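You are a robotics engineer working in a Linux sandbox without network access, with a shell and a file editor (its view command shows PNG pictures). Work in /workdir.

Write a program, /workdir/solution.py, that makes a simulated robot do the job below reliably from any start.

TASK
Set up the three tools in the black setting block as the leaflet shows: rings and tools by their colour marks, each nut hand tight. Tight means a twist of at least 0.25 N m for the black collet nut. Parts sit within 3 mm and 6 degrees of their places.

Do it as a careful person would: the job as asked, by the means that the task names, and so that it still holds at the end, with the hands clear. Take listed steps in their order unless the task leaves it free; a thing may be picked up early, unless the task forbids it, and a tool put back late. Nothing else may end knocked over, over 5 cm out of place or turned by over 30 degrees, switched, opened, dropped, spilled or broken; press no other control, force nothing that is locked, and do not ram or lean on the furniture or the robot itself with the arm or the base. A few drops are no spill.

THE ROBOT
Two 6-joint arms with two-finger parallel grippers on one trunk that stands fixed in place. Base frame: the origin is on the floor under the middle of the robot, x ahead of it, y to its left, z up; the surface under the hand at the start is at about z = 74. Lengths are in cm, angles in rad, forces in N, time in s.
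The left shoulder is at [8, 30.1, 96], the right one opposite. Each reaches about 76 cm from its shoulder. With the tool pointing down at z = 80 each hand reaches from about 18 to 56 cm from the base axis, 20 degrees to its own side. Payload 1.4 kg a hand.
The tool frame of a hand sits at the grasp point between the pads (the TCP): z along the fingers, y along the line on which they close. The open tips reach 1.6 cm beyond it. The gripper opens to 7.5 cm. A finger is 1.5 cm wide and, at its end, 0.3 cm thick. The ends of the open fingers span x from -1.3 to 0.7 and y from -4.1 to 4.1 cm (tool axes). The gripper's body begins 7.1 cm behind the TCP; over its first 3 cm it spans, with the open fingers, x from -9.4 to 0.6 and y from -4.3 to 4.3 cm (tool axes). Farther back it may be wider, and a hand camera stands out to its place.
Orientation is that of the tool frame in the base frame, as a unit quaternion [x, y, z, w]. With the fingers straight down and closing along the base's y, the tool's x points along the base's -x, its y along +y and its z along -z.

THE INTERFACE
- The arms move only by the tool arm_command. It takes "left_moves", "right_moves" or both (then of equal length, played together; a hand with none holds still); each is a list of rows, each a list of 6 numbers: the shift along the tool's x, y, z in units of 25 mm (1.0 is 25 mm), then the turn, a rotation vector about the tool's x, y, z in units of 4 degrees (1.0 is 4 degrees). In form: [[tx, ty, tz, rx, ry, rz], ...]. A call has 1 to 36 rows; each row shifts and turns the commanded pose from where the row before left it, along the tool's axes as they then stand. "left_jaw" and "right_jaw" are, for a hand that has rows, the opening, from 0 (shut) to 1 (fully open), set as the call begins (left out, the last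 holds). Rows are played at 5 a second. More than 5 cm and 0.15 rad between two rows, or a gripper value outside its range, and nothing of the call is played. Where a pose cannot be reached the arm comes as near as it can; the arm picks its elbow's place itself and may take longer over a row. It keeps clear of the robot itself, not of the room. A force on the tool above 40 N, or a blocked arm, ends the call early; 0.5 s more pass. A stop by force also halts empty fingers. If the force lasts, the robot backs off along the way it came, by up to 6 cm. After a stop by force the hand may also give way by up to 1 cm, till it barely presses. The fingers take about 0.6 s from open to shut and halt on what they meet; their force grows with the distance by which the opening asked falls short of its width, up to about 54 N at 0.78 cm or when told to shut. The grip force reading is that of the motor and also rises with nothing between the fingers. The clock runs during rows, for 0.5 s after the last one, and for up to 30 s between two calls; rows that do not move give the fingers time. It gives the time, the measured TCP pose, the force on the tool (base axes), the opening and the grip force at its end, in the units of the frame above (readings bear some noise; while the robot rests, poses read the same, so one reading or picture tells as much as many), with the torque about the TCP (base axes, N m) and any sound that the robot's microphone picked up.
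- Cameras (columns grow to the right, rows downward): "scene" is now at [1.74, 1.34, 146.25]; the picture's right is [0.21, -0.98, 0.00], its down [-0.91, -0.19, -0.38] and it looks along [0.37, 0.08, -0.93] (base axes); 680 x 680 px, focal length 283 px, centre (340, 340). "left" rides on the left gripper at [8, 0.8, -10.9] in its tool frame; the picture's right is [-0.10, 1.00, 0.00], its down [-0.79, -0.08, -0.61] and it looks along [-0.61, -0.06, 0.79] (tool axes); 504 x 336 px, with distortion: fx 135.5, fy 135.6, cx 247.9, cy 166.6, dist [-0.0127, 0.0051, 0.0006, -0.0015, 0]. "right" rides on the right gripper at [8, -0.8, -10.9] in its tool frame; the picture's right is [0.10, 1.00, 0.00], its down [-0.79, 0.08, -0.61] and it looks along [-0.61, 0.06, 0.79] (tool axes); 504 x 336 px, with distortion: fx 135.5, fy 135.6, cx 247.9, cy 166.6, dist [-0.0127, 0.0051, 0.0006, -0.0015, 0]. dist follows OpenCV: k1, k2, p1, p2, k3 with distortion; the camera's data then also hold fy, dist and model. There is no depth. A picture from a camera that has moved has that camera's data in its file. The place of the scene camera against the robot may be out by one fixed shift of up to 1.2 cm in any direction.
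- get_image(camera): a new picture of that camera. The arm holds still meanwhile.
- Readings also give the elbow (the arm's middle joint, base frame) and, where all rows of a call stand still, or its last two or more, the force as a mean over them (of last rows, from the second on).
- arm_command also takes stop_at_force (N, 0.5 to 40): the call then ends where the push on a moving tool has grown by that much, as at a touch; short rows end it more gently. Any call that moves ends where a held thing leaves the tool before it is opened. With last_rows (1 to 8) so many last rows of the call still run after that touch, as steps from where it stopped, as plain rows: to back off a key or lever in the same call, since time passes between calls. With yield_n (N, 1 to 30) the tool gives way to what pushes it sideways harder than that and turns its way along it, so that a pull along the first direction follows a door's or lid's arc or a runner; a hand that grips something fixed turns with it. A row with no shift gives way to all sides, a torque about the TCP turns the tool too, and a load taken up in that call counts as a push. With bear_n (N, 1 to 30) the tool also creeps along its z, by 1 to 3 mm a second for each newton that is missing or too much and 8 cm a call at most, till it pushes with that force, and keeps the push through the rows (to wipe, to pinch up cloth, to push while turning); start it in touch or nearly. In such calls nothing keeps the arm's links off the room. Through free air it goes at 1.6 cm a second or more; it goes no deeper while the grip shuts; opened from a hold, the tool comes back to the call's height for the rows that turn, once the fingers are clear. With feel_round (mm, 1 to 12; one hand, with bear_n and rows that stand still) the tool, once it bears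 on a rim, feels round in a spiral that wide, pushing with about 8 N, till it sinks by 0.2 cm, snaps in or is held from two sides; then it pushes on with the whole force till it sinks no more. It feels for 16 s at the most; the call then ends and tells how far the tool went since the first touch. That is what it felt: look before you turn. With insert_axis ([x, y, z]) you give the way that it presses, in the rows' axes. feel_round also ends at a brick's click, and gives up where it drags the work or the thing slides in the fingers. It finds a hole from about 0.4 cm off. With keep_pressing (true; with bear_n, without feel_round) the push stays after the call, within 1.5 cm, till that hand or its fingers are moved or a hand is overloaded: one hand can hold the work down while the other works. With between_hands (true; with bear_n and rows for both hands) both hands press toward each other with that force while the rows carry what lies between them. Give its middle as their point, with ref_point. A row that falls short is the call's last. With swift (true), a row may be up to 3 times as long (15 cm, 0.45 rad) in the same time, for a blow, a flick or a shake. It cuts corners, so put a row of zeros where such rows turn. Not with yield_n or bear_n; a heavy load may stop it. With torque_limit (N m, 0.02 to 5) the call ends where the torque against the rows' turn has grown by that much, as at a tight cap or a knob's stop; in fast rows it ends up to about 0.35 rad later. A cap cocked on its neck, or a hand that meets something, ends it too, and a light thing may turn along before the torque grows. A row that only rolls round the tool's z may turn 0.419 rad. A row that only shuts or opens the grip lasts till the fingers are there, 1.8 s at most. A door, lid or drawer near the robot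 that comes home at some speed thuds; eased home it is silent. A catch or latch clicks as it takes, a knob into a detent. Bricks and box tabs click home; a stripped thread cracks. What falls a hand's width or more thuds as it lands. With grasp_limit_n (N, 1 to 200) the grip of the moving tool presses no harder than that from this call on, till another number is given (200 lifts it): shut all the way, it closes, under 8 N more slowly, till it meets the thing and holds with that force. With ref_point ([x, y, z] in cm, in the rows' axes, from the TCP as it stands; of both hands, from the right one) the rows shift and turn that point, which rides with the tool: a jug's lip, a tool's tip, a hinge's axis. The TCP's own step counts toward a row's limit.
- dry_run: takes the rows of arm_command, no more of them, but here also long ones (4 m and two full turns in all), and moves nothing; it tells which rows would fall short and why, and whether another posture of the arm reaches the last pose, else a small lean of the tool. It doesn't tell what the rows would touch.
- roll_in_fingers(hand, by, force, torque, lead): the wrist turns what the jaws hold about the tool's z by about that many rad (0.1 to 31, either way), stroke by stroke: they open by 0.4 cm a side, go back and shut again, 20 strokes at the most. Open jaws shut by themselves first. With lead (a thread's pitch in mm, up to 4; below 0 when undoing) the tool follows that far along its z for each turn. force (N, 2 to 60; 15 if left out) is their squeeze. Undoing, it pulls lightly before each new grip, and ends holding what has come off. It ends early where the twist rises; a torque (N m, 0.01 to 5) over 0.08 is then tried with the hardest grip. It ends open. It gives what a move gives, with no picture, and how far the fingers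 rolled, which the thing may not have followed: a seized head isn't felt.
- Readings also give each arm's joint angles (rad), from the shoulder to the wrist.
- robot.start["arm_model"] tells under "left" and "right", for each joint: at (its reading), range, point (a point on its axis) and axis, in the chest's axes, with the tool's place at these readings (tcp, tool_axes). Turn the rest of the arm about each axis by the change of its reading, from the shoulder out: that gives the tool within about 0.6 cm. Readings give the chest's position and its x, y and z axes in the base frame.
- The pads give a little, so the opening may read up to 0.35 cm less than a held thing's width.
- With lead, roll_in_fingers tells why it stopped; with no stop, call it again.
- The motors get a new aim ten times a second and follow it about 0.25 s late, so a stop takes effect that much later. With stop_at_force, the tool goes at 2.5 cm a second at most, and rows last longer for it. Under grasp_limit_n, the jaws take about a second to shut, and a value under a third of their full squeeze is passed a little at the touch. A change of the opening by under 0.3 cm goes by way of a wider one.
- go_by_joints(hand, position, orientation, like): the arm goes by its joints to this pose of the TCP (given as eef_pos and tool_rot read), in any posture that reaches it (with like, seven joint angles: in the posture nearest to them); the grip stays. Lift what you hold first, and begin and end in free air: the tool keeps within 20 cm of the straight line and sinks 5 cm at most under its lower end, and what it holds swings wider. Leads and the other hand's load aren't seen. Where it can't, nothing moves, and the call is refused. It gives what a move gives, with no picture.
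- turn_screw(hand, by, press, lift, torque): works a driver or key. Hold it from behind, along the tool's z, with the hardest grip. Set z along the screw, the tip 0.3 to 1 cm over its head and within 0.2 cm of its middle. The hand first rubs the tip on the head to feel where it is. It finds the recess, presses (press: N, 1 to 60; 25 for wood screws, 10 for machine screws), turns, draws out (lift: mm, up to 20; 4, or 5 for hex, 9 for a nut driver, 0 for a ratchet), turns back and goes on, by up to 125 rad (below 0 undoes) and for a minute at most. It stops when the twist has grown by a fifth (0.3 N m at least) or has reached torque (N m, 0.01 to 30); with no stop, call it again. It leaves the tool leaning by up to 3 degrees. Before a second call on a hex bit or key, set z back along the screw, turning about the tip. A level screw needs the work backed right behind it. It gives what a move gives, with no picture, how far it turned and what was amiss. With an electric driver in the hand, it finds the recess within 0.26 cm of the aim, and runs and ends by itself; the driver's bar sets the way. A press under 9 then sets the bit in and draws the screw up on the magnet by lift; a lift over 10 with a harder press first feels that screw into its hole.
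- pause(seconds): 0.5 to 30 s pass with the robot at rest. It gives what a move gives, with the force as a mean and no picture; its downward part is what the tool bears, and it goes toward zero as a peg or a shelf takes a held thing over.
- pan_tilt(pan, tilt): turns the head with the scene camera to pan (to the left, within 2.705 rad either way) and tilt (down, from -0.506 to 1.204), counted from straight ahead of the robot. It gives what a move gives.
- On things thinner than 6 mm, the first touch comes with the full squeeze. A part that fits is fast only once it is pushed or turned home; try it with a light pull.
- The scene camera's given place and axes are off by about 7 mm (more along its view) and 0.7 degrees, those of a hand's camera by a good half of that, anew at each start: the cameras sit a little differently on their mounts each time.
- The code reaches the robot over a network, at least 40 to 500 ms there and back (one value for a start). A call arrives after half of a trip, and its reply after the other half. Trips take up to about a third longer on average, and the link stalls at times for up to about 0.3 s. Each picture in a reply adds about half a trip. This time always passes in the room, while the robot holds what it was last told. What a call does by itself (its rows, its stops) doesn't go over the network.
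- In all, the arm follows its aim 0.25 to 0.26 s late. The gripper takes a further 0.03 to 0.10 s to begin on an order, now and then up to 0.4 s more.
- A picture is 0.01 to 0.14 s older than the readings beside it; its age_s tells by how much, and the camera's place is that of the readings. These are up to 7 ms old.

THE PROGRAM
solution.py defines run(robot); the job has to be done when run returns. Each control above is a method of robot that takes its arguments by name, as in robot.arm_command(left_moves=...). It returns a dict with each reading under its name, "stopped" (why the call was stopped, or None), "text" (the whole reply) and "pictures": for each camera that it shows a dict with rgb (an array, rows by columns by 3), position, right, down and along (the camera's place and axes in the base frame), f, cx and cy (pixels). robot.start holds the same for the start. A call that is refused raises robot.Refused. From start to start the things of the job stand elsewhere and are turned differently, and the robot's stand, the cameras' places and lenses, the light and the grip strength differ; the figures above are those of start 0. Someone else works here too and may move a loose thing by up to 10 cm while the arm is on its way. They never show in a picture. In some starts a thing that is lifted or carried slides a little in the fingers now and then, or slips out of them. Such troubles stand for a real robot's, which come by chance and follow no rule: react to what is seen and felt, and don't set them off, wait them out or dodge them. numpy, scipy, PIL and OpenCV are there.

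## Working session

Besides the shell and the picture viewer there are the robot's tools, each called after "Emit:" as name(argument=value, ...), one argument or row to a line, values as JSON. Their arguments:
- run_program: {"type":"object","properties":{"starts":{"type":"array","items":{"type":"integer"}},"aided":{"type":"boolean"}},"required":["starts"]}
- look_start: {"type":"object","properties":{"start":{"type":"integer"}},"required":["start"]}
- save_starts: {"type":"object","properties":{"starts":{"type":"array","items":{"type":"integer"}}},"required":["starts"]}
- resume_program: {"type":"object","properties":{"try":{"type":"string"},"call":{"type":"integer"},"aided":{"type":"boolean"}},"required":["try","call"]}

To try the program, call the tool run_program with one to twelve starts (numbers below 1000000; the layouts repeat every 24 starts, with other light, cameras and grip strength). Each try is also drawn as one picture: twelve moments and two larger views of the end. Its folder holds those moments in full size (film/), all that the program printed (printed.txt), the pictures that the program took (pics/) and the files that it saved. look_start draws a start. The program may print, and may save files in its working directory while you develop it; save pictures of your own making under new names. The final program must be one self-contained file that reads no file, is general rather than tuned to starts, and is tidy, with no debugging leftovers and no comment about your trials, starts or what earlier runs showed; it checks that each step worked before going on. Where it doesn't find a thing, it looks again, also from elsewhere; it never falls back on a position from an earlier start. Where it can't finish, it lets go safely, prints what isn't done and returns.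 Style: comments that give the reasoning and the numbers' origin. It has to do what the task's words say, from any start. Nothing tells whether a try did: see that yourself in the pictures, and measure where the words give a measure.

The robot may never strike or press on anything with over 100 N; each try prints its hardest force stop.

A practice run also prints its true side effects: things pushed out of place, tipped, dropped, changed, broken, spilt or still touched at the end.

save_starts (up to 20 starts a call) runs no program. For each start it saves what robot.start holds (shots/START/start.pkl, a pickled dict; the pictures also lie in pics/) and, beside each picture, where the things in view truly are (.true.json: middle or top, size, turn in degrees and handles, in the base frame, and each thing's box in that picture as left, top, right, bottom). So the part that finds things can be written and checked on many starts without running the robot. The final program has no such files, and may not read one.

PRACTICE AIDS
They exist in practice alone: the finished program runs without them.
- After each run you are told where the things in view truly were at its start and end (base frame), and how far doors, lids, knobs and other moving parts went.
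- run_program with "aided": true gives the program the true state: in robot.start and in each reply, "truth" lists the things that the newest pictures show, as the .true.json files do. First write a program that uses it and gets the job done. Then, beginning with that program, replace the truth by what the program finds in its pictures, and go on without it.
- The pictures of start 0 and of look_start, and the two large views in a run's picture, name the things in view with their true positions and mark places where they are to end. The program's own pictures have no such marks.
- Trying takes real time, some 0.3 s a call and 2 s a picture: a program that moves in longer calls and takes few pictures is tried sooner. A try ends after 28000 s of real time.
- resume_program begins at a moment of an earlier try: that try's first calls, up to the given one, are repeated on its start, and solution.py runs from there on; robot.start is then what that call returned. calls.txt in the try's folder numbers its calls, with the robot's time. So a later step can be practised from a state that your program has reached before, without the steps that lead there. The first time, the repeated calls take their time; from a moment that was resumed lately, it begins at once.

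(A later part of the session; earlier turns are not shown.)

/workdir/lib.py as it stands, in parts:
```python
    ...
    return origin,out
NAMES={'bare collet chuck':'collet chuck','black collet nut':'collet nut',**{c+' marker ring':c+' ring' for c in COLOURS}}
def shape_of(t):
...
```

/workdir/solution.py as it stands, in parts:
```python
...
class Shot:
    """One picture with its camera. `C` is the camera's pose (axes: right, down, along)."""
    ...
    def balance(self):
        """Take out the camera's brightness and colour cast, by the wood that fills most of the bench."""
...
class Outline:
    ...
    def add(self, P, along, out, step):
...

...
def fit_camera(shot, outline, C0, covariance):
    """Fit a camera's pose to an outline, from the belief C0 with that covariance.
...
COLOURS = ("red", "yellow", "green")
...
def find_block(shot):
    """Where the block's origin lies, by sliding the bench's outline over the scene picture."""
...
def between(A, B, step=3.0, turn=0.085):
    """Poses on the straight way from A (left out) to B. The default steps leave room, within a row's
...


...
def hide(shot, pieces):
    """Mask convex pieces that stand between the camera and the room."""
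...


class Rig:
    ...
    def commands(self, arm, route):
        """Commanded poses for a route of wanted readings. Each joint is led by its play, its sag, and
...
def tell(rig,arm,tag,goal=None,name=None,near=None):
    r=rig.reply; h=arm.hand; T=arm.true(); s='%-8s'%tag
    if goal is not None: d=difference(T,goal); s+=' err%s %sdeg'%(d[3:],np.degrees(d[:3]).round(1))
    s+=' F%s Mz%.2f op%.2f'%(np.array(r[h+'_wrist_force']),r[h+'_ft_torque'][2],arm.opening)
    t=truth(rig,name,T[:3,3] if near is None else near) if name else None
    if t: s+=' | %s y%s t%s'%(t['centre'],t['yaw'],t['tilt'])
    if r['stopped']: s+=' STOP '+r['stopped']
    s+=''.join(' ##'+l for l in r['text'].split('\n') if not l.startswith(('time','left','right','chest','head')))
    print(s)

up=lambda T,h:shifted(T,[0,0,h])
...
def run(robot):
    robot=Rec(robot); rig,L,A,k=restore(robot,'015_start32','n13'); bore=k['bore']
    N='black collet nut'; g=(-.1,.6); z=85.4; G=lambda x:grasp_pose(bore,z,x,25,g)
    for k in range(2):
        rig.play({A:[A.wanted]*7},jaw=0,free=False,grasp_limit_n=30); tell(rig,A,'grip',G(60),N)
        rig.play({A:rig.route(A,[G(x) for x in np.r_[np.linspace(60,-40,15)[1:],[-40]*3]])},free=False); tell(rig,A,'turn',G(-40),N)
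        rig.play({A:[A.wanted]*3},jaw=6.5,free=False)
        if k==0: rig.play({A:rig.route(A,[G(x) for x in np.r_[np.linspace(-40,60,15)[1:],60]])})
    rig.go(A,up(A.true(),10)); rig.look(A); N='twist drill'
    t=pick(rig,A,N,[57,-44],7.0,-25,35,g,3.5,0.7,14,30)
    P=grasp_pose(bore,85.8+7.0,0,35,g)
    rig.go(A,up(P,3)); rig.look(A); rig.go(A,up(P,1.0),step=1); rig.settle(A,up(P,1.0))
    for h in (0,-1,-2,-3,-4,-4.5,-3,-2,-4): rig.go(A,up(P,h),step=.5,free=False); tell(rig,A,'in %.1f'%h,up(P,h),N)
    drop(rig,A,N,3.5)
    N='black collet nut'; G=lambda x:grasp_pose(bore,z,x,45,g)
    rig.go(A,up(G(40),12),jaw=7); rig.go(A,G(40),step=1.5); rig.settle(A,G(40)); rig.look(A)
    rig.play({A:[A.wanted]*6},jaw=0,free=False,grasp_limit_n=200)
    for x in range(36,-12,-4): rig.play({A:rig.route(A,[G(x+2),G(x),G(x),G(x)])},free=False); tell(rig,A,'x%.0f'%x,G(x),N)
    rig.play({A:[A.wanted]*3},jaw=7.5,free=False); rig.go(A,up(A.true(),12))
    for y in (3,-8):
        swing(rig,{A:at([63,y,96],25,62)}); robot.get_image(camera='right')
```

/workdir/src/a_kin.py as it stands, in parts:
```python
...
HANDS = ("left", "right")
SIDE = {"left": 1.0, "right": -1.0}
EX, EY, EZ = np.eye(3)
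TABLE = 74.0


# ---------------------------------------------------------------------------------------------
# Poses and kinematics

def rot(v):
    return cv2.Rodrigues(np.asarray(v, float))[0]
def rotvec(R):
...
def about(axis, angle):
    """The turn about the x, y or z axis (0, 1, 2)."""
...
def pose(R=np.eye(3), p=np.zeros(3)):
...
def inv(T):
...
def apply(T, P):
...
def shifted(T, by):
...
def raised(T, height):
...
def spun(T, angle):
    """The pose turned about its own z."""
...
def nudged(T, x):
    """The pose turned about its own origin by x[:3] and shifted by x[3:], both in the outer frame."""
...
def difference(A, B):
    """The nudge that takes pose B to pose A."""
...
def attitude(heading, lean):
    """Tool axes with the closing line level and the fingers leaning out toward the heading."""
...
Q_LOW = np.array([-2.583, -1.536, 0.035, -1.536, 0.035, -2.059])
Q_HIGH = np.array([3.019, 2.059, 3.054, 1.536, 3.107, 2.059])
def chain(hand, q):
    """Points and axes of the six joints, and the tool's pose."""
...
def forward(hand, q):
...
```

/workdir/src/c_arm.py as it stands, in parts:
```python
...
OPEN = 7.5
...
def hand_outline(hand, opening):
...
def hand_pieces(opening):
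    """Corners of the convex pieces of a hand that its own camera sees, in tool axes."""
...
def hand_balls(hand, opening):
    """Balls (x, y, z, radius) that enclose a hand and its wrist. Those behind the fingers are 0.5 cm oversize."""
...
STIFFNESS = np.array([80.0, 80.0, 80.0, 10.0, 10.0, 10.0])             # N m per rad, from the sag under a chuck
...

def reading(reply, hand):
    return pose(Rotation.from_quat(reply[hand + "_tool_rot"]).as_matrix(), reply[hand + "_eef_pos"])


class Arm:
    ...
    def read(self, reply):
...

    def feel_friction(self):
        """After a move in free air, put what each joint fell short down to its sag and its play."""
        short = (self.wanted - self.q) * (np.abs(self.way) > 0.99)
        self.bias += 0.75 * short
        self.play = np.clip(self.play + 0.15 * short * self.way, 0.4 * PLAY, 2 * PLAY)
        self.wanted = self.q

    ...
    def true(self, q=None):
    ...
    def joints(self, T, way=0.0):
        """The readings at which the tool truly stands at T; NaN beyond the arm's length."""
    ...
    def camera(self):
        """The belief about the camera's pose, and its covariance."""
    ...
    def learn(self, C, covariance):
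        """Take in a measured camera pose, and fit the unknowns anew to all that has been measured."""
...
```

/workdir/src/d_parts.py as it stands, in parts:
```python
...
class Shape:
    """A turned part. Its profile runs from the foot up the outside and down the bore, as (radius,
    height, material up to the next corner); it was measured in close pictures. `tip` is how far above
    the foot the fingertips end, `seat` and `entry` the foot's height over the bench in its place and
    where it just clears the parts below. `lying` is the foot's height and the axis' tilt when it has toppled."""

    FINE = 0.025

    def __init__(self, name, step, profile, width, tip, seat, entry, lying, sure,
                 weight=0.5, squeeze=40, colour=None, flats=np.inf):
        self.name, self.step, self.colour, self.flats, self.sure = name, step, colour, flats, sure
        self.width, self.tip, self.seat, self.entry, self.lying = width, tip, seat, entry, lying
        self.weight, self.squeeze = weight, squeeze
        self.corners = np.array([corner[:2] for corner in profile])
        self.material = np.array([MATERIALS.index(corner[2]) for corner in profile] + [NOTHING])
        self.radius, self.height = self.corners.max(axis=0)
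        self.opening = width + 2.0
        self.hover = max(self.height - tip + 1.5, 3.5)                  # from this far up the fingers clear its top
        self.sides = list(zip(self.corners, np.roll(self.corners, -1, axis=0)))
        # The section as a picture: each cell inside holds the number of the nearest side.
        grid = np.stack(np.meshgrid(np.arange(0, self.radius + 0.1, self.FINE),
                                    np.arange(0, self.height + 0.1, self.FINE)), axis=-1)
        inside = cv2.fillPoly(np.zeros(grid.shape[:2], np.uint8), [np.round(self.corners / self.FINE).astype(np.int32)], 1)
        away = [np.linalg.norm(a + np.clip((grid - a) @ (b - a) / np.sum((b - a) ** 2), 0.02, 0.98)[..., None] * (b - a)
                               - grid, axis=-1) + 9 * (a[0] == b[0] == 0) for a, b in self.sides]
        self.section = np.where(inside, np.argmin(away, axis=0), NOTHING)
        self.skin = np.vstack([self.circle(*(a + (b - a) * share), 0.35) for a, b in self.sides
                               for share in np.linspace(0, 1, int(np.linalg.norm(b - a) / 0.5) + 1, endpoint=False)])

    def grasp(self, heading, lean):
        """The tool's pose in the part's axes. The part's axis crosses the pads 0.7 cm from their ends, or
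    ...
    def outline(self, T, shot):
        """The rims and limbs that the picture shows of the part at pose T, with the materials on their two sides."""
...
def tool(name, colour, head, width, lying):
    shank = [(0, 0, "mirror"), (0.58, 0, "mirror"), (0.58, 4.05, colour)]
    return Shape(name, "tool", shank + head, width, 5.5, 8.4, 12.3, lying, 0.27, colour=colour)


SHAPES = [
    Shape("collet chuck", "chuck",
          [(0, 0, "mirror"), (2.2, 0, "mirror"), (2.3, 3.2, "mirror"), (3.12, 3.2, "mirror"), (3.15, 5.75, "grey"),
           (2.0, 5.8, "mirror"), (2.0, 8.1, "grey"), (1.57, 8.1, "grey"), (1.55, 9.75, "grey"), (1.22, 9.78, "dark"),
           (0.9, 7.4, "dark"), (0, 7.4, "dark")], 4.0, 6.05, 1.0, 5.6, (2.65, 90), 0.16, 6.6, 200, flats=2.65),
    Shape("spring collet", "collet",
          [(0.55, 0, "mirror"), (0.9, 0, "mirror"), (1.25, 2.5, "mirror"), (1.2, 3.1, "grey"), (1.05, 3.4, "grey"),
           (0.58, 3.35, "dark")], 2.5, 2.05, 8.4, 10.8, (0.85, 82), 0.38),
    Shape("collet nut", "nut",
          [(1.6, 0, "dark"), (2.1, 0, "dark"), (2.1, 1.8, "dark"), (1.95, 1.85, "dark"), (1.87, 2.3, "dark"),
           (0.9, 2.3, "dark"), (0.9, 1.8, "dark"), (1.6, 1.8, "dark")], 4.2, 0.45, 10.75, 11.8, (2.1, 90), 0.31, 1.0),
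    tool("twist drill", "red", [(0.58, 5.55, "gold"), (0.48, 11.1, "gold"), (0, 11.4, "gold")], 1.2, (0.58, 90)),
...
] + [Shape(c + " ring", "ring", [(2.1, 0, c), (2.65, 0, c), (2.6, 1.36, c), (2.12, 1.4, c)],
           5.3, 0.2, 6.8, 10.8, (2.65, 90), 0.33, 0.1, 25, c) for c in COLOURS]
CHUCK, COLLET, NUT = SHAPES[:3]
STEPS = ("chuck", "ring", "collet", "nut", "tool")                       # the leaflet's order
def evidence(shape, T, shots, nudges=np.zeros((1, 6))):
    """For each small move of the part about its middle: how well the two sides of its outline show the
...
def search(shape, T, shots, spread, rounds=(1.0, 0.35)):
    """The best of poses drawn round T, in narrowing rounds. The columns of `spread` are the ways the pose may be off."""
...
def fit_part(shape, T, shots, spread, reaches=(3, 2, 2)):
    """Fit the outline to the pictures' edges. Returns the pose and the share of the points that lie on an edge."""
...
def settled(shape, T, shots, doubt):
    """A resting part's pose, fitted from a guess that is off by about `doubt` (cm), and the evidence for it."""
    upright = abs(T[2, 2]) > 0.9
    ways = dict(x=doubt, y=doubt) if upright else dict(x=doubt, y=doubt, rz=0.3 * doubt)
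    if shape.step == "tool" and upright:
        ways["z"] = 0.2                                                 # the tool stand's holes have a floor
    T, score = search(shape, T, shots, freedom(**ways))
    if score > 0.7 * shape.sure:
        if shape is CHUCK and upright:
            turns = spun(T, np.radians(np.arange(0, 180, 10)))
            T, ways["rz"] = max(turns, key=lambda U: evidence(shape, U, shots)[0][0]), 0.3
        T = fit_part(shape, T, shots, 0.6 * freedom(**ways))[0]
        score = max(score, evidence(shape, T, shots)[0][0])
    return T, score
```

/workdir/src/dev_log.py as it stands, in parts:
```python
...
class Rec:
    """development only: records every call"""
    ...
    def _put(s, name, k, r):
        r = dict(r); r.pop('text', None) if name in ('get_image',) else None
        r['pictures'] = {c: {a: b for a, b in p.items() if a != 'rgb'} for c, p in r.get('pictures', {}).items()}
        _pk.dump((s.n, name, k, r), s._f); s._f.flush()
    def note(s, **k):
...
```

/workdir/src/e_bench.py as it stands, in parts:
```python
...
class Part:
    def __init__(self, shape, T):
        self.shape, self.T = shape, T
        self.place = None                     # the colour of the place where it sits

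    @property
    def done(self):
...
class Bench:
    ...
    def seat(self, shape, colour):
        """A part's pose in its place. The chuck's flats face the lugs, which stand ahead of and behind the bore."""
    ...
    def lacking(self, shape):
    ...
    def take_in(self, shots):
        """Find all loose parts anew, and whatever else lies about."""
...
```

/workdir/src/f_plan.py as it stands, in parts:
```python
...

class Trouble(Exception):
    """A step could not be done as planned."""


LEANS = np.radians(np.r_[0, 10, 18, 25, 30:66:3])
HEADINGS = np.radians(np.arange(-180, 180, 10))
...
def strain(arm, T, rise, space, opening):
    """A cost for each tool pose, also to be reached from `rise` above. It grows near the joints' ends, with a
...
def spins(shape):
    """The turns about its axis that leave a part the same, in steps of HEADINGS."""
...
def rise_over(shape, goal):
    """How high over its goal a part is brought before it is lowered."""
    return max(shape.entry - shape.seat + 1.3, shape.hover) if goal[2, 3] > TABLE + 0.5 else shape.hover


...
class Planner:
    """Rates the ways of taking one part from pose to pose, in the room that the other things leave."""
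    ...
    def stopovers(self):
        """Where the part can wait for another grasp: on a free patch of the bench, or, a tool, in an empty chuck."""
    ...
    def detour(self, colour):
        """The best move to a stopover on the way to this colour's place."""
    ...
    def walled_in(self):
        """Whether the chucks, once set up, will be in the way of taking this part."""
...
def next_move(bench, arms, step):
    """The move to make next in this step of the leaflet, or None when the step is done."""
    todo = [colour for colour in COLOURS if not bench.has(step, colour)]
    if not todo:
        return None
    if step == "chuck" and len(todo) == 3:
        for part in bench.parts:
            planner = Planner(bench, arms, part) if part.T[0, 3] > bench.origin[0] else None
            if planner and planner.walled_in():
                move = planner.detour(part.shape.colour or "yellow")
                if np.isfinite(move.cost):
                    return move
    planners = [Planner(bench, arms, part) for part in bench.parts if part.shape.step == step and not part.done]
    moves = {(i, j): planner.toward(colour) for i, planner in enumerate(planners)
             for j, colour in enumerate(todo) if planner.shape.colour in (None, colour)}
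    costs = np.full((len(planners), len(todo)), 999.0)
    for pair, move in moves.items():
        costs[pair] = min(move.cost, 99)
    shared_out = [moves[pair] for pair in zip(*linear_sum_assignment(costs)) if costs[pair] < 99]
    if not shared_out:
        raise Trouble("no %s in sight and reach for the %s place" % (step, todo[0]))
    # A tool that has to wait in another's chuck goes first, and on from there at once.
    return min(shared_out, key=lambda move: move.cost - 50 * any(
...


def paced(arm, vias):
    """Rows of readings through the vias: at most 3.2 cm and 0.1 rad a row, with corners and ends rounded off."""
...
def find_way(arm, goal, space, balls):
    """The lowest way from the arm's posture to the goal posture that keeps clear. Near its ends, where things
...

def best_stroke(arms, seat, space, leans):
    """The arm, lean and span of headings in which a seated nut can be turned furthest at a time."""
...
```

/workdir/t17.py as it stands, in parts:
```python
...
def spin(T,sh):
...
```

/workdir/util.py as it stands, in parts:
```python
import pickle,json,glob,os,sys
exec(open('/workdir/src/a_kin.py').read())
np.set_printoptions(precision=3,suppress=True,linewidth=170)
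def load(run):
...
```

```bash
cd /workdir; python3 - <<'E'
p='/workdir/src/f_plan.py'; s=open(p).read()
a=s.index('    if step == "chuck" and len(todo) == 3:'); b=s.index('    planners = [Planner')
s=s[:a]+'''    if step == "chuck" and len(todo) == 3:    # what stands behind the block is fetched while it still can be
        for part in sorted(bench.parts, key=lambda part: part.shape is CHUCK):
            planner = Planner(bench, arms, part) if part.T[0, 3] > bench.origin[0] else None
            if planner and planner.walled_in():
                moves = map(planner.toward, todo) if part.shape is CHUCK else [planner.detour(part.shape.colour or "yellow")]
                move = min(moves, key=lambda move: move.cost)
                if np.isfinite(move.cost):
                    return move
'''+s[b:]
s=s.replace("for j, colour in enumerate(todo) if planner.shape.colour in (None, colour)}","for j, colour in enumerate(todo)\n             if planner.shape.colour in (None, colour) and all(part.done for part in bench.stack(colour))}")
s=s.replace("shape.entry - shape.seat + 1.3","shape.gates[0] - shape.seat + 1.5")
a=s.index('def best_stroke')
s=s[:a]+'''def best_stroke(arms, foot, space, leans):
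    """The arm, the lean, and the first and last heading with which a nut can be turned furthest at a time."""
    strokes = []
    for arm in arms:
        grips = shifted(NUT.grasp(HEADINGS, leans[:, None]), foot)
        for lean, costs in zip(leans, strain(arm, grips, 0.5, space, NUT.opening)):
            for k in range(len(HEADINGS)):
                n = int(np.cumprod(costs[k:k + 19] < 2.6).sum())
                if n > 3:
                    strokes.append((n - 2 * costs[k:k + n].mean(), arm, lean, HEADINGS[k + n - 1], HEADINGS[k]))
    if not strokes:
        raise Trouble("no arm can turn the nut")
    return max(strokes, key=lambda stroke: stroke[0])[1:]
'''
open(p,'w').write(s)
p='/workdir/src/d_parts.py'; s=open(p).read()
s=s.replace("seat, entry, lying","seat, gates, lying").replace("self.entry","self.gates")
s=s.replace("5.5, 8.4, 12.3,","5.5, 8.4, (12.3, 11.8),").replace("6.05, 1.0, 5.6,","6.05, 1.0, (4.0, 2.4),").replace("2.05, 8.4, 10.8,","2.05, 8.4, (10.8,),").replace("10.75, 11.8,","10.75, (11.8,),").replace("0.2, 6.8, 10.8,","0.2, 6.8, (10.8, 9.1),")
s=s.replace('''`seat` and `entry` the foot's height over the bench in its place and
    where it just clears the parts below.''','''`seat` the foot's height over the bench in its place, and `gates`
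    the heights at which it may catch on the way there.''')
s=s.replace("np.radians(np.arange(0, 180, 10))","np.radians(np.arange(-90, 90, 10))")
s+='''

def centred(hold):
    """A pose in tool axes as the closed pads leave it: the part's axis lies midway between them."""
    axis = hold[:3, 2] * (1, 0, 1)
    return pose(rot(np.cross(hold[:3, 2], axis / np.linalg.norm(axis))) @ hold[:3, :3], hold[:3, 3] * (1, 0, 1))


def in_hand(shape, T, hold, shot):
    """A held part's pose in tool axes, and the evidence for it. It can slide between the pads and swing about them."""
    def ways(slide, swing):
        pivot = np.r_[T[:3, 1], np.cross(T[:3, 1], apply(T @ hold, shape.height / 2 * EZ) - apply(T, 0.8 * EZ))]
        return np.array([slide * np.r_[0, 0, 0, T[:3, 0]], slide * np.r_[0, 0, 0, T[:3, 2]], swing * pivot]).T

    fits = [fit_part(shape, T @ hold, [shot], ways(0.12, 0.06)),
            fit_part(shape, search(shape, T @ hold, [shot], ways(0.45, 0.17), (1.0, 0.5, 0.2))[0], [shot], ways(0.2, 0.1))]
    scores = [evidence(shape, U, [shot])[0][0] + share for U, share in fits]
    best = int(scores[1] > scores[0] + 0.12)                            # a slide has to show clearly
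    return inv(T) @ fits[best][0], scores[best]
'''
open(p,'w').write(s)
p='/workdir/src/e_bench.py'; s=open(p).read()
s=s.replace('''the colour of the place where it sits
''','''the colour of the place where it sits
        self.turned, self.tight = 0.0, False  # of a nut
''',1)
open(p,'w').write(s)
p='/workdir/src/c_arm.py'; s=open(p).read()
s=s.replace('''    def feel_friction(self):''','''    def commands(self, route):
        """Commanded poses for a route of wanted readings. Each joint is led by its play, its sag, and
        the stretch of its spring that gives the force asked of the hand."""
        poses = [self.aim]
        for q in route:
            self.way = np.clip(self.way + (q - self.wanted) / 0.0015, -1, 1)
            self.exerted += np.clip(self.force - self.exerted, -2.0, 2.0)      # 2 N a row keeps it gentle
            points, axes, T = chain(self.hand, q)
            stretch = np.cross(axes, T[:3, 3] - points) @ self.exerted / 100 / STIFFNESS
            target = forward(self.hand, np.clip(q + self.bias + self.play * self.way + stretch, Q_REACH, Q_HIGH))
            poses += between(poses[-1], target, 4.8, 0.145)             # just within a row's limits
            self.wanted = q
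        return poses[1:]

    def route(self, poses):
        """The readings for a list of true poses."""
        route, way, last = [], self.way, self.wanted
        for T in poses:
            q = self.joints(T, way)
            if not (np.all(q > Q_LOW) and np.all(q < Q_HIGH)):
                raise Trouble("a pose lies beyond the %s arm's reach" % self.hand)
            way = np.clip(way + (q - last) / 0.0015, -1, 1)
            last = self.joints(T, way)
            route.append(q if np.isnan(last).any() else last)
            last = route[-1]
        return route

    def feel_friction(self):''')
s=s.replace('''def reading(reply''','''def between(A, B, step, turn):
    """Poses on the straight way from A (left out) to B."""
    d = difference(B, A)
    n = int(max(np.linalg.norm(d[3:]) / step, np.linalg.norm(d[:3]) / turn)) + 1
    return [nudged(A, d * k / n) for k in range(1, n + 1)]


def reading(reply''')
s=s.replace("Q_REACH","Q_LOW")
open(p,'w').write(s)
p='/workdir/src/f_plan.py'; s=open(p).read()
s=s.replace('''class Trouble(Exception):
    """A step could not be done as planned."""


''','')
open(p,'w').write(s)
p='/workdir/src/a_kin.py'; s=open(p).read()
s=s.replace('''TABLE = 74.0

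''','''TABLE = 74.0


class Trouble(Exception):
    """A step could not be done as planned."""

''',1)
open(p,'w').write(s)
E
cat > src/g_rig.py <<'E'


# ---------------------------------------------------------------------------------------------
# Moving and looking

def hand_pose(hand, x, y, z, heading, lean):
    """A tool pose, given for the left hand in cm and degrees and mirrored for the right."""
    return pose(attitude(np.radians(heading) * SIDE[hand], np.radians(lean)), (x, y * SIDE[hand], z))


FACING_WALL, PARKED = (46, 48, 114, 25, 72), (38, 62, 112, 45, 60)
# Six views of its half of the bench for each hand, high enough to clear the tallest tool. The right hand takes
# each row of three in reverse, so that the hands stay 58 cm apart.
VIEWS = (((34, 52, 100, 30, 8), (32, 30, 100, 0, 8), (34, 10, 100, -30, 8)),
         ((52, 8, 100, -15, 27), (56, 30, 100, 0, 27), (52, 50, 100, 10, 27)))
PRELOAD = np.array([0.007, 0.012, 0.012, 0.012, 0.01, 0.01])           # rad; about the joints' play


class Rig:
    def __init__(self, robot):
        self.robot, self.reply = robot, robot.start
        self.arms = [Arm(hand, robot.start) for hand in HANDS]
        self.bench = None

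    def play(self, routes, jaw=None, free=True, **options):
        """Play routes of joint readings, keyed by arm. In free air the joints' friction is learnt anew.
        Any stop but one on a torque limit is trouble."""
        paths = {arm: arm.commands(route) for arm, route in routes.items()}
        length = max(map(len, paths.values()))
        for first in range(0, length, 36):
            for arm, path in paths.items():
                poses = np.array([arm.aim] + [path[min(k, len(path) - 1)] for k in range(first, min(first + 36, length))])
                steps, arm.aim = inv(poses[:-1]) @ poses[1:], poses[-1]
                options[arm.hand + "_moves"] = np.c_[steps[:, :3, 3] / 2.5, np.degrees(rotvec(steps[:, :3, :3])) / 4].tolist()
                if jaw is not None:
                    options[arm.hand + "_jaw"] = float(np.clip(jaw / OPEN, 0, 1))
            self.reply = self.robot.arm_command(**options)
            for arm in self.arms:
                arm.read(self.reply)
            stopped = self.reply["stopped"] or next((key for key in self.reply if "out of reach" in key), None)
            if stopped:                                                 # the command is now the measured pose
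                for arm in routes:
                    arm.aim, arm.wanted, arm.exerted = reading(self.reply, arm.hand), arm.q, np.zeros(3)
                if "torque_limit" in options and "torque" in stopped:
                    return
                raise Trouble(stopped)
        if free:
            for arm in routes:
                arm.feel_friction()

    def wait(self, arm, rows, **options):
        self.play({arm: [arm.wanted] * rows}, free=False, **options)

    def go(self, arm, *goals, step=1.5, **options):
        """Straight on through the goals (true poses), slowing down at the last."""
        poses = [arm.true(arm.wanted)]
        for T in goals:
            poses += between(poses[-1], T, step, 0.085)
        d = difference(poses[-2], poses[-1])
        self.play({arm: arm.route(poses[1:-1] + [nudged(poses[-1], d * share) for share in (0.35, 0.08, 0.0)])}, **options)

    def creep(self, arm, T, tolerance):
        """Come to T with each joint arriving from the side from which it will go on downward. That way
        the friction acts alike each time, and the tool comes to rest within about 0.6 mm."""
        way = np.where(arm.joints(raised(T, -2)) < arm.joints(T), -1.0, 1.0)
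        for _ in range(4):
            q = arm.route([T])[0]
            self.play({arm: [q - share * way * PRELOAD for share in (1, 1, 0.9, 0.55, 0.25, 0.07, 0)]})
            if np.linalg.norm(difference(T, arm.true())[3:] * (1, 1, 0.5)) < tolerance:
                break

    def swing(self, *poses):
        """Both arms at once, high over the bench."""
        self.play({arm: paced(arm, [arm.wanted, arm.joints(hand_pose(arm.hand, *T))]) for arm, T in zip(self.arms, poses)}, OPEN)

    def travel(self, arm, T, jaw=None):
        """To a pose by a clear way, with the other arm parked."""
        other = self.arms[arm is self.arms[0]]
        if np.linalg.norm(T[:3, 3] - hand_pose(arm.hand, *PARKED)[:3, 3]) > 1:
            self.park(other)
        balls = hand_balls(arm.hand, max(arm.opening, jaw or 0))
        if arm.part:
            skin = apply(arm.hold, arm.part.shape.skin[::len(arm.part.shape.skin) // 100 + 1])
            balls = np.vstack([balls, np.c_[skin, np.full(len(skin), 0.1)]])
        self.play({arm: find_way(arm, arm.route([T])[0], self.bench.space([arm.part]), balls)}, jaw)

    def park(self, arm):
        T = hand_pose(arm.hand, *PARKED)
        if np.linalg.norm(arm.true()[:3, 3] - T[:3, 3]) > 5:
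            self.travel(arm, T)

    def picture(self, camera):
        return Shot(self.robot.get_image(camera=camera)["pictures"][camera])

    def locate(self, shot, prior):
        """Fit a picture to the bench, leaving out what the parts hide. See `fit_camera`."""
        clear = shot.clear
        shot.hide(apply(part.T, part.shape.skin[::5]) for part in self.bench.parts)
        fit = fit_camera(shot, self.bench.outline(shot.C[:3, 3]), shot.C, prior)
        shot.clear = clear
        return fit

    def look(self, arm):
        """A picture by this hand's camera. The arm learns from it where it truly is."""
        shot = self.picture(arm.hand)
        shot.C, prior = arm.camera()
        shot.hide(apply(arm.true(), P) for P in hand_pieces(arm.opening))
        shot.balance()
        if arm.part:
            arm.part.T = arm.true() @ arm.hold
        x, covariance, share = self.locate(shot, prior)
        if share > 0.35:
            # The arm's own belief went into the fit; take it out again, or it would count twice.
            wide = np.linalg.inv(np.linalg.inv(covariance) - 0.96 * np.linalg.inv(prior))
            arm.learn(nudged(shot.C, wide @ np.linalg.solve(covariance, x)), wide)
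            shot.C = arm.camera()[0]
        return shot

    def begin(self):
        """Find the block, and measure how each hand's camera sits by the dark fingers against the plain wall."""
        self.swing(FACING_WALL, FACING_WALL)
        for arm in self.arms:
            shot = self.picture(arm.hand)
            shot.image /= np.median(shot.image)
            prior = np.diag([0.005] * 3 + [0.45] * 3) ** 2
            arm.mount = nudged(arm.mount, fit_camera(shot, hand_outline(arm.hand, arm.opening), arm.mount, prior)[0])
        self.robot.pan_tilt(pan=0.0, tilt=1.0)

    def survey(self, variant=0):
        """Look the whole bench over, from raised hands. Each variant moves the hands' views by a few cm."""
        scene = self.picture("scene")
        scene.balance()
        self.bench = self.bench or Bench(find_block(scene))
        scene.C = nudged(scene.C, self.locate(scene, np.diag([0.015] * 3 + [1.5] * 3) ** 2)[0])
        shots, shift = [scene], ((0, 0, 0, 0, 0), (5, -6, -2, -10, 8), (-2, 5, -2, 10, 0))[variant % 3]
        for row in VIEWS:
            for left, right in zip(row, row[::-1]):
                self.swing(np.add(left, shift), np.add(right, shift))
                shots += [self.look(arm) for arm in self.arms]
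        self.bench.take_in(shots)
E
cat > src/h_job.py <<'E'


# ---------------------------------------------------------------------------------------------
# The job

THREAD = np.radians(1460)                     # a nut runs down 0.6 cm in this turn, after dropping 0.2 cm onto its thread
# The torque reading holds up to 0.15 N m of the joints' friction, so this leaves 0.4 for the 0.25 asked.
TIGHT = 0.55
# Where a part catches, it is tried again a little aside: along the view, which is the least sure way, and across it.
PECKS = ((0, 0), (0.2, 0), (-0.2, 0), (0, 0.2), (0, -0.2), (0.4, 0), (-0.4, 0))


class Job(Rig):
    def fetch(self, move):
        """Take the part. Returns False where it stands a little otherwise than planned for."""
        arm, part, shape = move.arm, move.part, move.part.shape
        self.travel(arm, raised(part.T @ move.grasp, shape.hover), shape.opening)
        T, score = settled(shape, part.T, [self.look(arm)], 0.35)
        if score < shape.sure:
            raise Trouble("the %s isn't where it was seen" % shape.name)
        d, part.T = difference(T, part.T), T
        if np.linalg.norm(d[3:]) > 1.0 or np.linalg.norm(d[:3]) > 0.25:
            return False
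        G = part.T @ move.grasp
        self.go(arm, raised(G, shape.hover - 0.7), G)
        if np.linalg.norm(difference(G, arm.true())[3:]) > 0.25:
            self.creep(arm, G, 0.2)
        self.wait(arm, 8, jaw=0, grasp_limit_n=shape.squeeze)
        if abs(arm.opening - shape.width) > 0.45:
            raise Trouble("the fingers missed the %s" % shape.name)
        arm.part, arm.hold, part.place = part, centred(inv(arm.true()) @ part.T), None
        arm.force = shape.weight * EZ
        self.go(arm, raised(G, shape.hover), step=1.0)
        return True

    def check_hold(self, arm):
        if abs(arm.opening - arm.part.shape.width) > 0.6:
            raise Trouble("the %s has slipped from the fingers" % arm.part.shape.name)

    def spin_for(self, arm, goal, place):
        """The goal, turned about its axis to where the arm puts down what it holds with the least strain."""
        shape = arm.part.shape
        goals = spun(goal, HEADINGS[list(spins(shape))])
        space = self.bench.space([arm.part] + (self.bench.stack(place) if place else []))
        costs = strain(arm, goals @ inv(arm.hold), rise_over(shape, goal), space, shape.opening)
        return costs.min(), goals[np.argmin(costs)]

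    def bring(self, arm, goal, place):
        """Carry the part to over its goal, and see there how it lies in the fingers. Returns the goal's spin."""
        shape, rise = arm.part.shape, rise_over(arm.part.shape, goal)
        for _ in range(3):
            self.check_hold(arm)
            cost, turned = self.spin_for(arm, goal, place)
            if np.isinf(cost):
                raise Trouble("the %s can't be put down as it is held" % shape.name)
            self.travel(arm, raised(turned @ inv(arm.hold), rise))
            self.check_hold(arm)
            shot, before = self.look(arm), arm.hold
            arm.hold, score = in_hand(shape, arm.true(), arm.hold, shot)
            if np.linalg.norm(difference(arm.hold, before)[:3]) < 0.1:
                break
        return turned

    def lower(self, arm, goal, place):
        """Lower the part gate by gate. The soft arm presses about 8 N for each cm by which it is held up, so
        each stage ends 0.7 cm under a gate, and a part that lags by most of that has caught."""
        shape = arm.part.shape
        # The fingertips would reach the chuck's nose before a collet is home; it drops the last 0.5 cm.
        end = 0.5 if place and shape is COLLET else -0.1
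        gates = [gate - shape.seat for gate in shape.gates] if place else [0.3]
        stages = [gate - 0.7 for gate in gates if gate - 0.7 > end + 0.3] + [end]
        along = arm.true()[:3, 1] @ about(2, np.pi / 2)
        stage = 0
        for k, (ahead, aside) in enumerate(PECKS):
            turn = 0.09 * (0, 1, -1, 2, -2, 3, -3)[k] if shape is CHUCK and stage else 0.0
            shift = (ahead * along + aside * np.cross(EZ, along)) * (shape is not CHUCK or not stage)
            T = shifted(spun(goal, turn), shift * (1, 1, 0)) @ inv(arm.hold)
            if stage == 0:
                self.go(arm, raised(T, gates[0] + 0.6))
                self.creep(arm, raised(T, gates[0] + 0.4), 0.09)
            else:
                self.go(arm, raised(arm.true(), 0.4), raised(T, stages[stage] + lag + 0.4), step=0.5, free=False)
            for stage in range(stage, len(stages)):
                self.go(arm, raised(T, stages[stage]), step=0.6, free=False)
                self.check_hold(arm)
                lag = (arm.true() @ arm.hold)[2, 3] - goal[2, 3] - stages[stage]
                if lag > (0.42 if place else 0.8):
                    break
            else:
                return
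        self.go(arm, raised(arm.true(), rise_over(shape, goal) - stages[stage] - lag), free=False)
        raise Trouble("the %s doesn't go home" % shape.name)

    def let_go(self, arm, goal, place):
        """Hand the weight over, let the arm's springs relax so that it doesn't jump, open, and rise."""
        part, arm.force = arm.part, np.zeros(3)
        self.go(arm, arm.true(), free=False)
        self.wait(arm, 3, jaw=part.shape.opening)
        arm.part, part.T, part.place = None, goal, place
        self.go(arm, raised(arm.true(), part.shape.hover))

    def put(self, arm, goal, place):
        goal = self.bring(arm, goal, place)
        self.lower(arm, goal, place)
        self.let_go(arm, goal, place)

    def tighten(self, nut):
        """Run the nut down stroke by stroke, the hand circling it, then twist it tight."""
        stack = self.bench.stack(nut.place)
        # Round a tool, the gripper's body clears the tip from a lean of 40 degrees on.
        leans = LEANS[(LEANS > 0.7) | (stack[-1] is nut)]
        arm, lean, first, last = best_stroke(self.arms, nut.T[:3, 3], self.bench.space(stack), leans[leans < 1.0])

        def grip(heading):
            sunk = 0.2 + 0.6 * min(nut.turned / THREAD, 1.0)
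            return shifted(NUT.grasp(heading, lean), self.bench.seat(NUT, nut.place)[:3, 3] - sunk * EZ)

        def circle(start, end, pause, **options):
            headings = np.linspace(start, end, int(abs(end - start) / 0.125) + 2)[1:]
            self.play({arm: [arm.wanted] * pause + arm.route([grip(h) for h in headings] + [grip(end)])}, **options)

        def heading_now():
            return np.arctan2(-arm.true()[0, 1], arm.true()[1, 1])

        def torque():
            return self.reply[arm.hand + "_ft_torque"][2]

        back, start = pose(p=-5 * EZ), (first + last) / 2 + 0.25
        self.travel(arm, grip(start) @ back, NUT.opening)
        self.look(arm)
        self.go(arm, grip(start))
        snug, nut.tight = nut.tight, False
        while not nut.tight and nut.turned < 1.7 * THREAD:
            if snug:
                self.wait(arm, 5, jaw=0, grasp_limit_n=200)
                for heading in start - 0.05 * np.arange(1, 15):         # the torque grows by 0.13 N m a step
                    self.play({arm: arm.route([grip(heading)] * 2)}, free=False)
                    nut.tight = torque() > TIGHT
                    if nut.tight:
                        break
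            else:
                # 0.6 cm short of the nut's width gives some 40 N; a light push makes the thread catch.
                arm.force = (-1.0 if nut.turned else -3.0) * EZ
                circle(start, last, 4, jaw=NUT.width - 0.6, free=False, grasp_limit_n=200, torque_limit=0.35)
            if abs(arm.opening - NUT.width) > 0.45:
                raise Trouble("the fingers missed the nut")
            snug, arm.force = not snug and (self.reply["stopped"] or torque() > 0.3), np.zeros(3)
            nut.turned += start - heading_now()
            if snug or nut.tight:
                self.go(arm, nudged(arm.true(), np.r_[0.07 * EZ, 0, 0, 0]), free=False)     # unwind before opening
            start = (first + last) / 2 + 0.25 if snug or nut.tight else first
            circle(heading_now(), start, 3, jaw=NUT.opening)
        self.go(arm, grip(start) @ back)
        nut.T = shifted(self.bench.seat(NUT, nut.place), -0.8 * EZ)
        if not nut.tight:
            raise Trouble("the %s nut doesn't get tight" % nut.place)

    def set_down(self, arm):
        """Put what the hand holds in the best free spot."""
        spots = Planner(self.bench, [arm], arm.part).stopovers()
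        goal, place = min(spots, key=lambda spot: self.spin_for(arm, *spot)[0])
        self.put(arm, goal, place)

    def withdraw(self):
        """Empty the hands, and park them."""
        for arm in self.arms:
            if arm.part and arm.opening > 0.3:
                self.set_down(arm)
            if arm.part or arm.opening < OPEN - 0.5:
                lost, arm.part, arm.force = arm.part, None, np.zeros(3)
                self.bench.parts = [part for part in self.bench.parts if part is not lost]
                self.wait(arm, 3, jaw=min(arm.opening + 2, OPEN))
            self.park(arm)

    def do(self, step):
        """One step of the leaflet, for all three places."""
        for _ in range(12):
            for nut in self.bench.parts:
                if nut.shape is NUT and nut.place and not nut.tight:
                    self.tighten(nut)
            move = next_move(self.bench, self.arms, step)
            if move is None:
                return
            if self.fetch(move):
                self.put(move.arm, move.goal, move.place)
        raise Trouble("the %ss don't get to their places" % step)

    def work(self):
        self.begin()
        self.survey()
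        troubles = 0
        for step in STEPS:
            while True:
                try:
                    self.do(step)
                    break
                except Trouble as trouble:
                    print("Looking again:", trouble)
                    troubles += 1
                    if troubles > 12:
                        raise
                    self.withdraw()
                    self.survey(troubles)
        for nut in self.bench.parts:          # a collet chuck is tightened with the tool in: make sure of each
            if nut.shape is NUT:
                self.tighten(nut)


def run(robot):
    job = Job(robot)
    try:
        job.work()
        print("All three tools are set up.")
    except Trouble as trouble:
        print("Not finished:", trouble)
    job.withdraw()
E
cat > src/dev_x.py <<'E'

# ---- development only
import traceback as _tb, time as _time, resource as _res
np.set_printoptions(precision=2,suppress=True,linewidth=200)
_out=open('out.txt','w'); _print=print
def print(*a): _out.write(' '.join(map(str,a))+'\n'); _out.flush()
def _snap(o): return np.array([49.5+5*round((o[0]-49.5)/5),3.9+5*round((o[1]-3.9)/5),74.])
_NAMES={'collet chuck':'bare collet chuck','collet nut':'black collet nut',**{c+' ring':c+' marker ring' for c in COLOURS}}
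_J=None
def _truth(shape,T):
    off=_snap(_J.bench.origin)-_J.bench.origin; c=apply(T,shape.height/2*EZ)+off
    L=[t for t in (_J.robot.truth or []) if t['name']==_NAMES.get(shape.name,shape.name)]
    if not L: return 'no truth'
    t=min(L,key=lambda t:np.linalg.norm(t['centre']-c))
    return 'true-est %s tilt %s/%.0f'%(t['centre']-c,t['tilt'],np.degrees(np.arccos(np.clip(T[2,2],-1,1))))+(' dyaw %.0f'%((t['yaw']-np.degrees(np.arctan2(T[1,0],T[0,0]))+90)%180-90) if shape is CHUCK else '')
def _say(*a): print('%4d %6.1f'%(_J.robot.n,_J.reply['time']),*a)
def _wrap(owner,name,before=None,after=None):
    f=getattr(owner,name) if owner else globals()[name]
    def g(*a,**k):
        if before: before(*a,**k)
        r=f(*a,**k)
        if after: after(r,*a,**k)
        return r
    setattr(owner,name,g) if owner else globals().__setitem__(name,g)
_in=[]
def _ck(job):
    _pk.dump(dict(arms=job.arms,bench=job.bench,shapes=SHAPES),_Slim(open('ck_%d.pkl'%job.robot.n,'wb')))
def _state(job): return dict(arms=[dict(vars(a),part=job.bench.parts.index(a.part) if a.part else None) for a in job.arms],origin=job.bench.origin,fixed=job.bench.fixed.astype('f2'),clutter=job.bench.clutter.astype('f2'),parts=[dict(vars(p),shape=p.shape.name) for p in job.bench.parts])
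def _ck(job):
    import gzip
    with gzip.open('ck_%d.pkl'%job.robot.n,'wb') as f: _pk.dump(_state(job),f)
def restore(robot,run,n):
    import gzip
    d=_pk.load(gzip.open('/workdir/runs/%s/ck_%d.pkl'%(run,n))); job=Job.__new__(Job); job.robot=robot; job.reply=robot.start
    job.bench=Bench(d['origin']); job.bench.fixed,job.bench.clutter=d['fixed'].astype('f4'),d['clutter'].astype('f4')
    for v in d['parts']:
        p=Part(None,None); vars(p).update(v); p.shape=next(s for s in SHAPES if s.name==v['shape']); job.bench.parts.append(p)
    job.arms=[]
    for v in d['arms']:
        a=Arm.__new__(Arm); vars(a).update(v); a.part=None if v['part'] is None else job.bench.parts[v['part']]; job.arms.append(a)
    globals()['_J']=job; return job
def _init(r,job,robot): globals()['_J']=job
_wrap(Job,'__init__',after=_init)
def _f0(job,m):
    _ck(job); _in[:]=['fetch']; G=m.part.T@m.grasp
    _say('FETCH',m.part.shape.name,m.part.T[:3,3],m.arm.hand,'lean %.0f head %.0f cost %.1f ->'%(np.degrees(np.arccos(-G[2,2])),np.degrees(np.arctan2(-G[0,1],G[1,1])),m.cost),m.place or m.goal[:2,3])
def _f1(r,job,m):
    _in[:]=[]; _say('  lifted' if r else '  replan','op %.2f'%m.arm.opening,_truth(m.part.shape,m.arm.true()@m.arm.hold) if r else '')
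_wrap(Job,'fetch',_f0,_f1)
_wrap(None,'settled',after=lambda r,shape,T,shots,doubt:_in==['fetch'] and _say('  seen score %.2f moved'%r[1],r[0][:3,3]-T[:3,3],_truth(shape,r[0])))
_wrap(None,'in_hand',after=lambda r,shape,T,hold,shot:_say('  inhand score %.2f d'%r[1],difference(T@r[0],T@hold)[3:],'swing %.1f'%np.degrees(difference(r[0],hold)[1]),_truth(shape,T@r[0])))
_wrap(Job,'lower',lambda job,arm,goal,place:(_ck(job),_in.__setitem__(slice(None),['lower',goal])),lambda r,*a:_in.clear())
def _g1(r,job,arm,*goals,**k):
    if _in[:1]==['lower'] and not k.get('free',True):
        T=arm.true()@arm.hold; _say('    down cmd %.2f foot'%((goals[-1]@arm.hold)[2,3]-_in[1][2,3]),T[:3,3]-_in[1][:3,3],'F',np.array(job.reply[arm.hand+'_wrist_force']),_truth(arm.part.shape,T))
    if _in==['fetch'] and len(goals)==2: _say('    at grasp',difference(arm.true(),goals[-1])[3:])
_wrap(Job,'go',after=_g1)
_n=[0]
_wrap(Job,'creep',lambda job,*a:_n.__setitem__(0,job.robot.n),lambda r,job,arm,T,tol:_say('    crept %d'%(job.robot.n-_n[0]),difference(arm.true(),T)[3:]))
def _p1(r,job,arm,goal,place):
    p=_in.pop(); _say('  PUT',_truth(p.shape,p.T))
_wrap(Job,'let_go',lambda job,arm,goal,place:_in.__setitem__(slice(None),[arm.part]),_p1)
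def _pl(r,job,routes,jaw=None,free=True,**k):
    t=job.reply['text']; x=[l for l in t.split('\n') if l and not l.startswith(('time','left_','right_','chest','head','left joints','right joints'))]
    if x: _say('  ##',' | '.join(x))
    if _in==['tighten'] and not free:
        a=list(routes)[0]; _say('    turn Mz %.2f op %.2f head %.0f F'%(job.reply[a.hand+'_ft_torque'][2],a.opening,np.degrees(np.arctan2(-a.true()[0,1],a.true()[1,1]))),np.array(job.reply[a.hand+'_wrist_force']),_truth(NUT,raised(a.true(),-1.9)))
_wrap(Job,'play',after=_pl)
_wrap(Job,'tighten',lambda job,nut:(_ck(job),_in.__setitem__(slice(None),['tighten']),_say('TIGHTEN',nut.place)),lambda r,job,nut:(_in.clear(),_say('  TIGHT after %.0f'%np.degrees(nut.turned),_truth(NUT,nut.T))))
_wrap(None,'best_stroke',after=lambda r,*a:_say('  stroke',r[0].hand,np.degrees(r[1:])))
_wrap(Job,'withdraw',lambda job:(_in.clear(),_ck(job) if job.bench and job.bench.fixed is not None else 0,_say('WITHDRAW',job.reply['text'].split('\n')[-1][:100],[(t['name'],t['centre'],t['tilt']) for t in (job.robot.truth or []) if t['tilt']>8])))
def _s1(r,job,*a):
    B=job.bench; _say('SURVEY origin',B.origin,'lacking',[s.name for s in SHAPES if B.lacking(s)],'lying',[(p.shape.name,p.T[:3,3]) for p in B.parts if p.T[2,2]<.9],'cpu %.0f mem %d'%(_time.process_time(),_res.getrusage(0).ru_maxrss/1000))
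_wrap(Job,'survey',after=_s1)
def _l1(shot,job,arm): job.robot.note(C=shot.C,T=arm.true(),hand=arm.hand,opening=arm.opening,origin=job.bench.origin,hold=arm.hold if arm.part else None,held=arm.part.shape.name if arm.part else None)
_wrap(Job,'look',after=_l1)
_wrap(Job,'locate',after=lambda r,job,shot,prior:(r[2]<.5 or np.linalg.norm(r[0][3:])>.5 and len(job.bench.parts)) and _say('    locate share %.2f'%r[2],r[0][3:],np.degrees(r[0][:3])))
_run=run
def run(robot):
    try: _run(Rec(robot))
    except Exception: print(_tb.format_exc()); raise
    _say('END cpu %.0f mem %d'%(_time.process_time(),_res.getrusage(0).ru_maxrss/1000)); _print('ended')
E
python3 - <<'E'
p='/workdir/src/dev_log.py'; s=open(p).read()
s=s.replace("s.n = 0\n","s.n = 0; s.truth = None\n").replace("        r = dict(r);","        s.truth = r.get('truth') or s.truth\n        r = dict(r);")
open(p,'w').write(s)
E
./mk.sh; python3 -c "
import os; os.chdir('/workdir/tmp'); exec(open('/workdir/solution.py').read())"; wc -l solution.py; python3 t20.py 15 16 19 20
```

```text
1642 solution.py
15 [59.5  3.9] 3s 
16 [54.5 -6.1] 2s 
19 [54.5  8.9] 2s 
20 [54.5 -1.1] 4s countersink[62. -1.]>[41.2 -0.2] r42 c5.2 spring collet[ 70. -27.]>yellow r36 c7.2
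```

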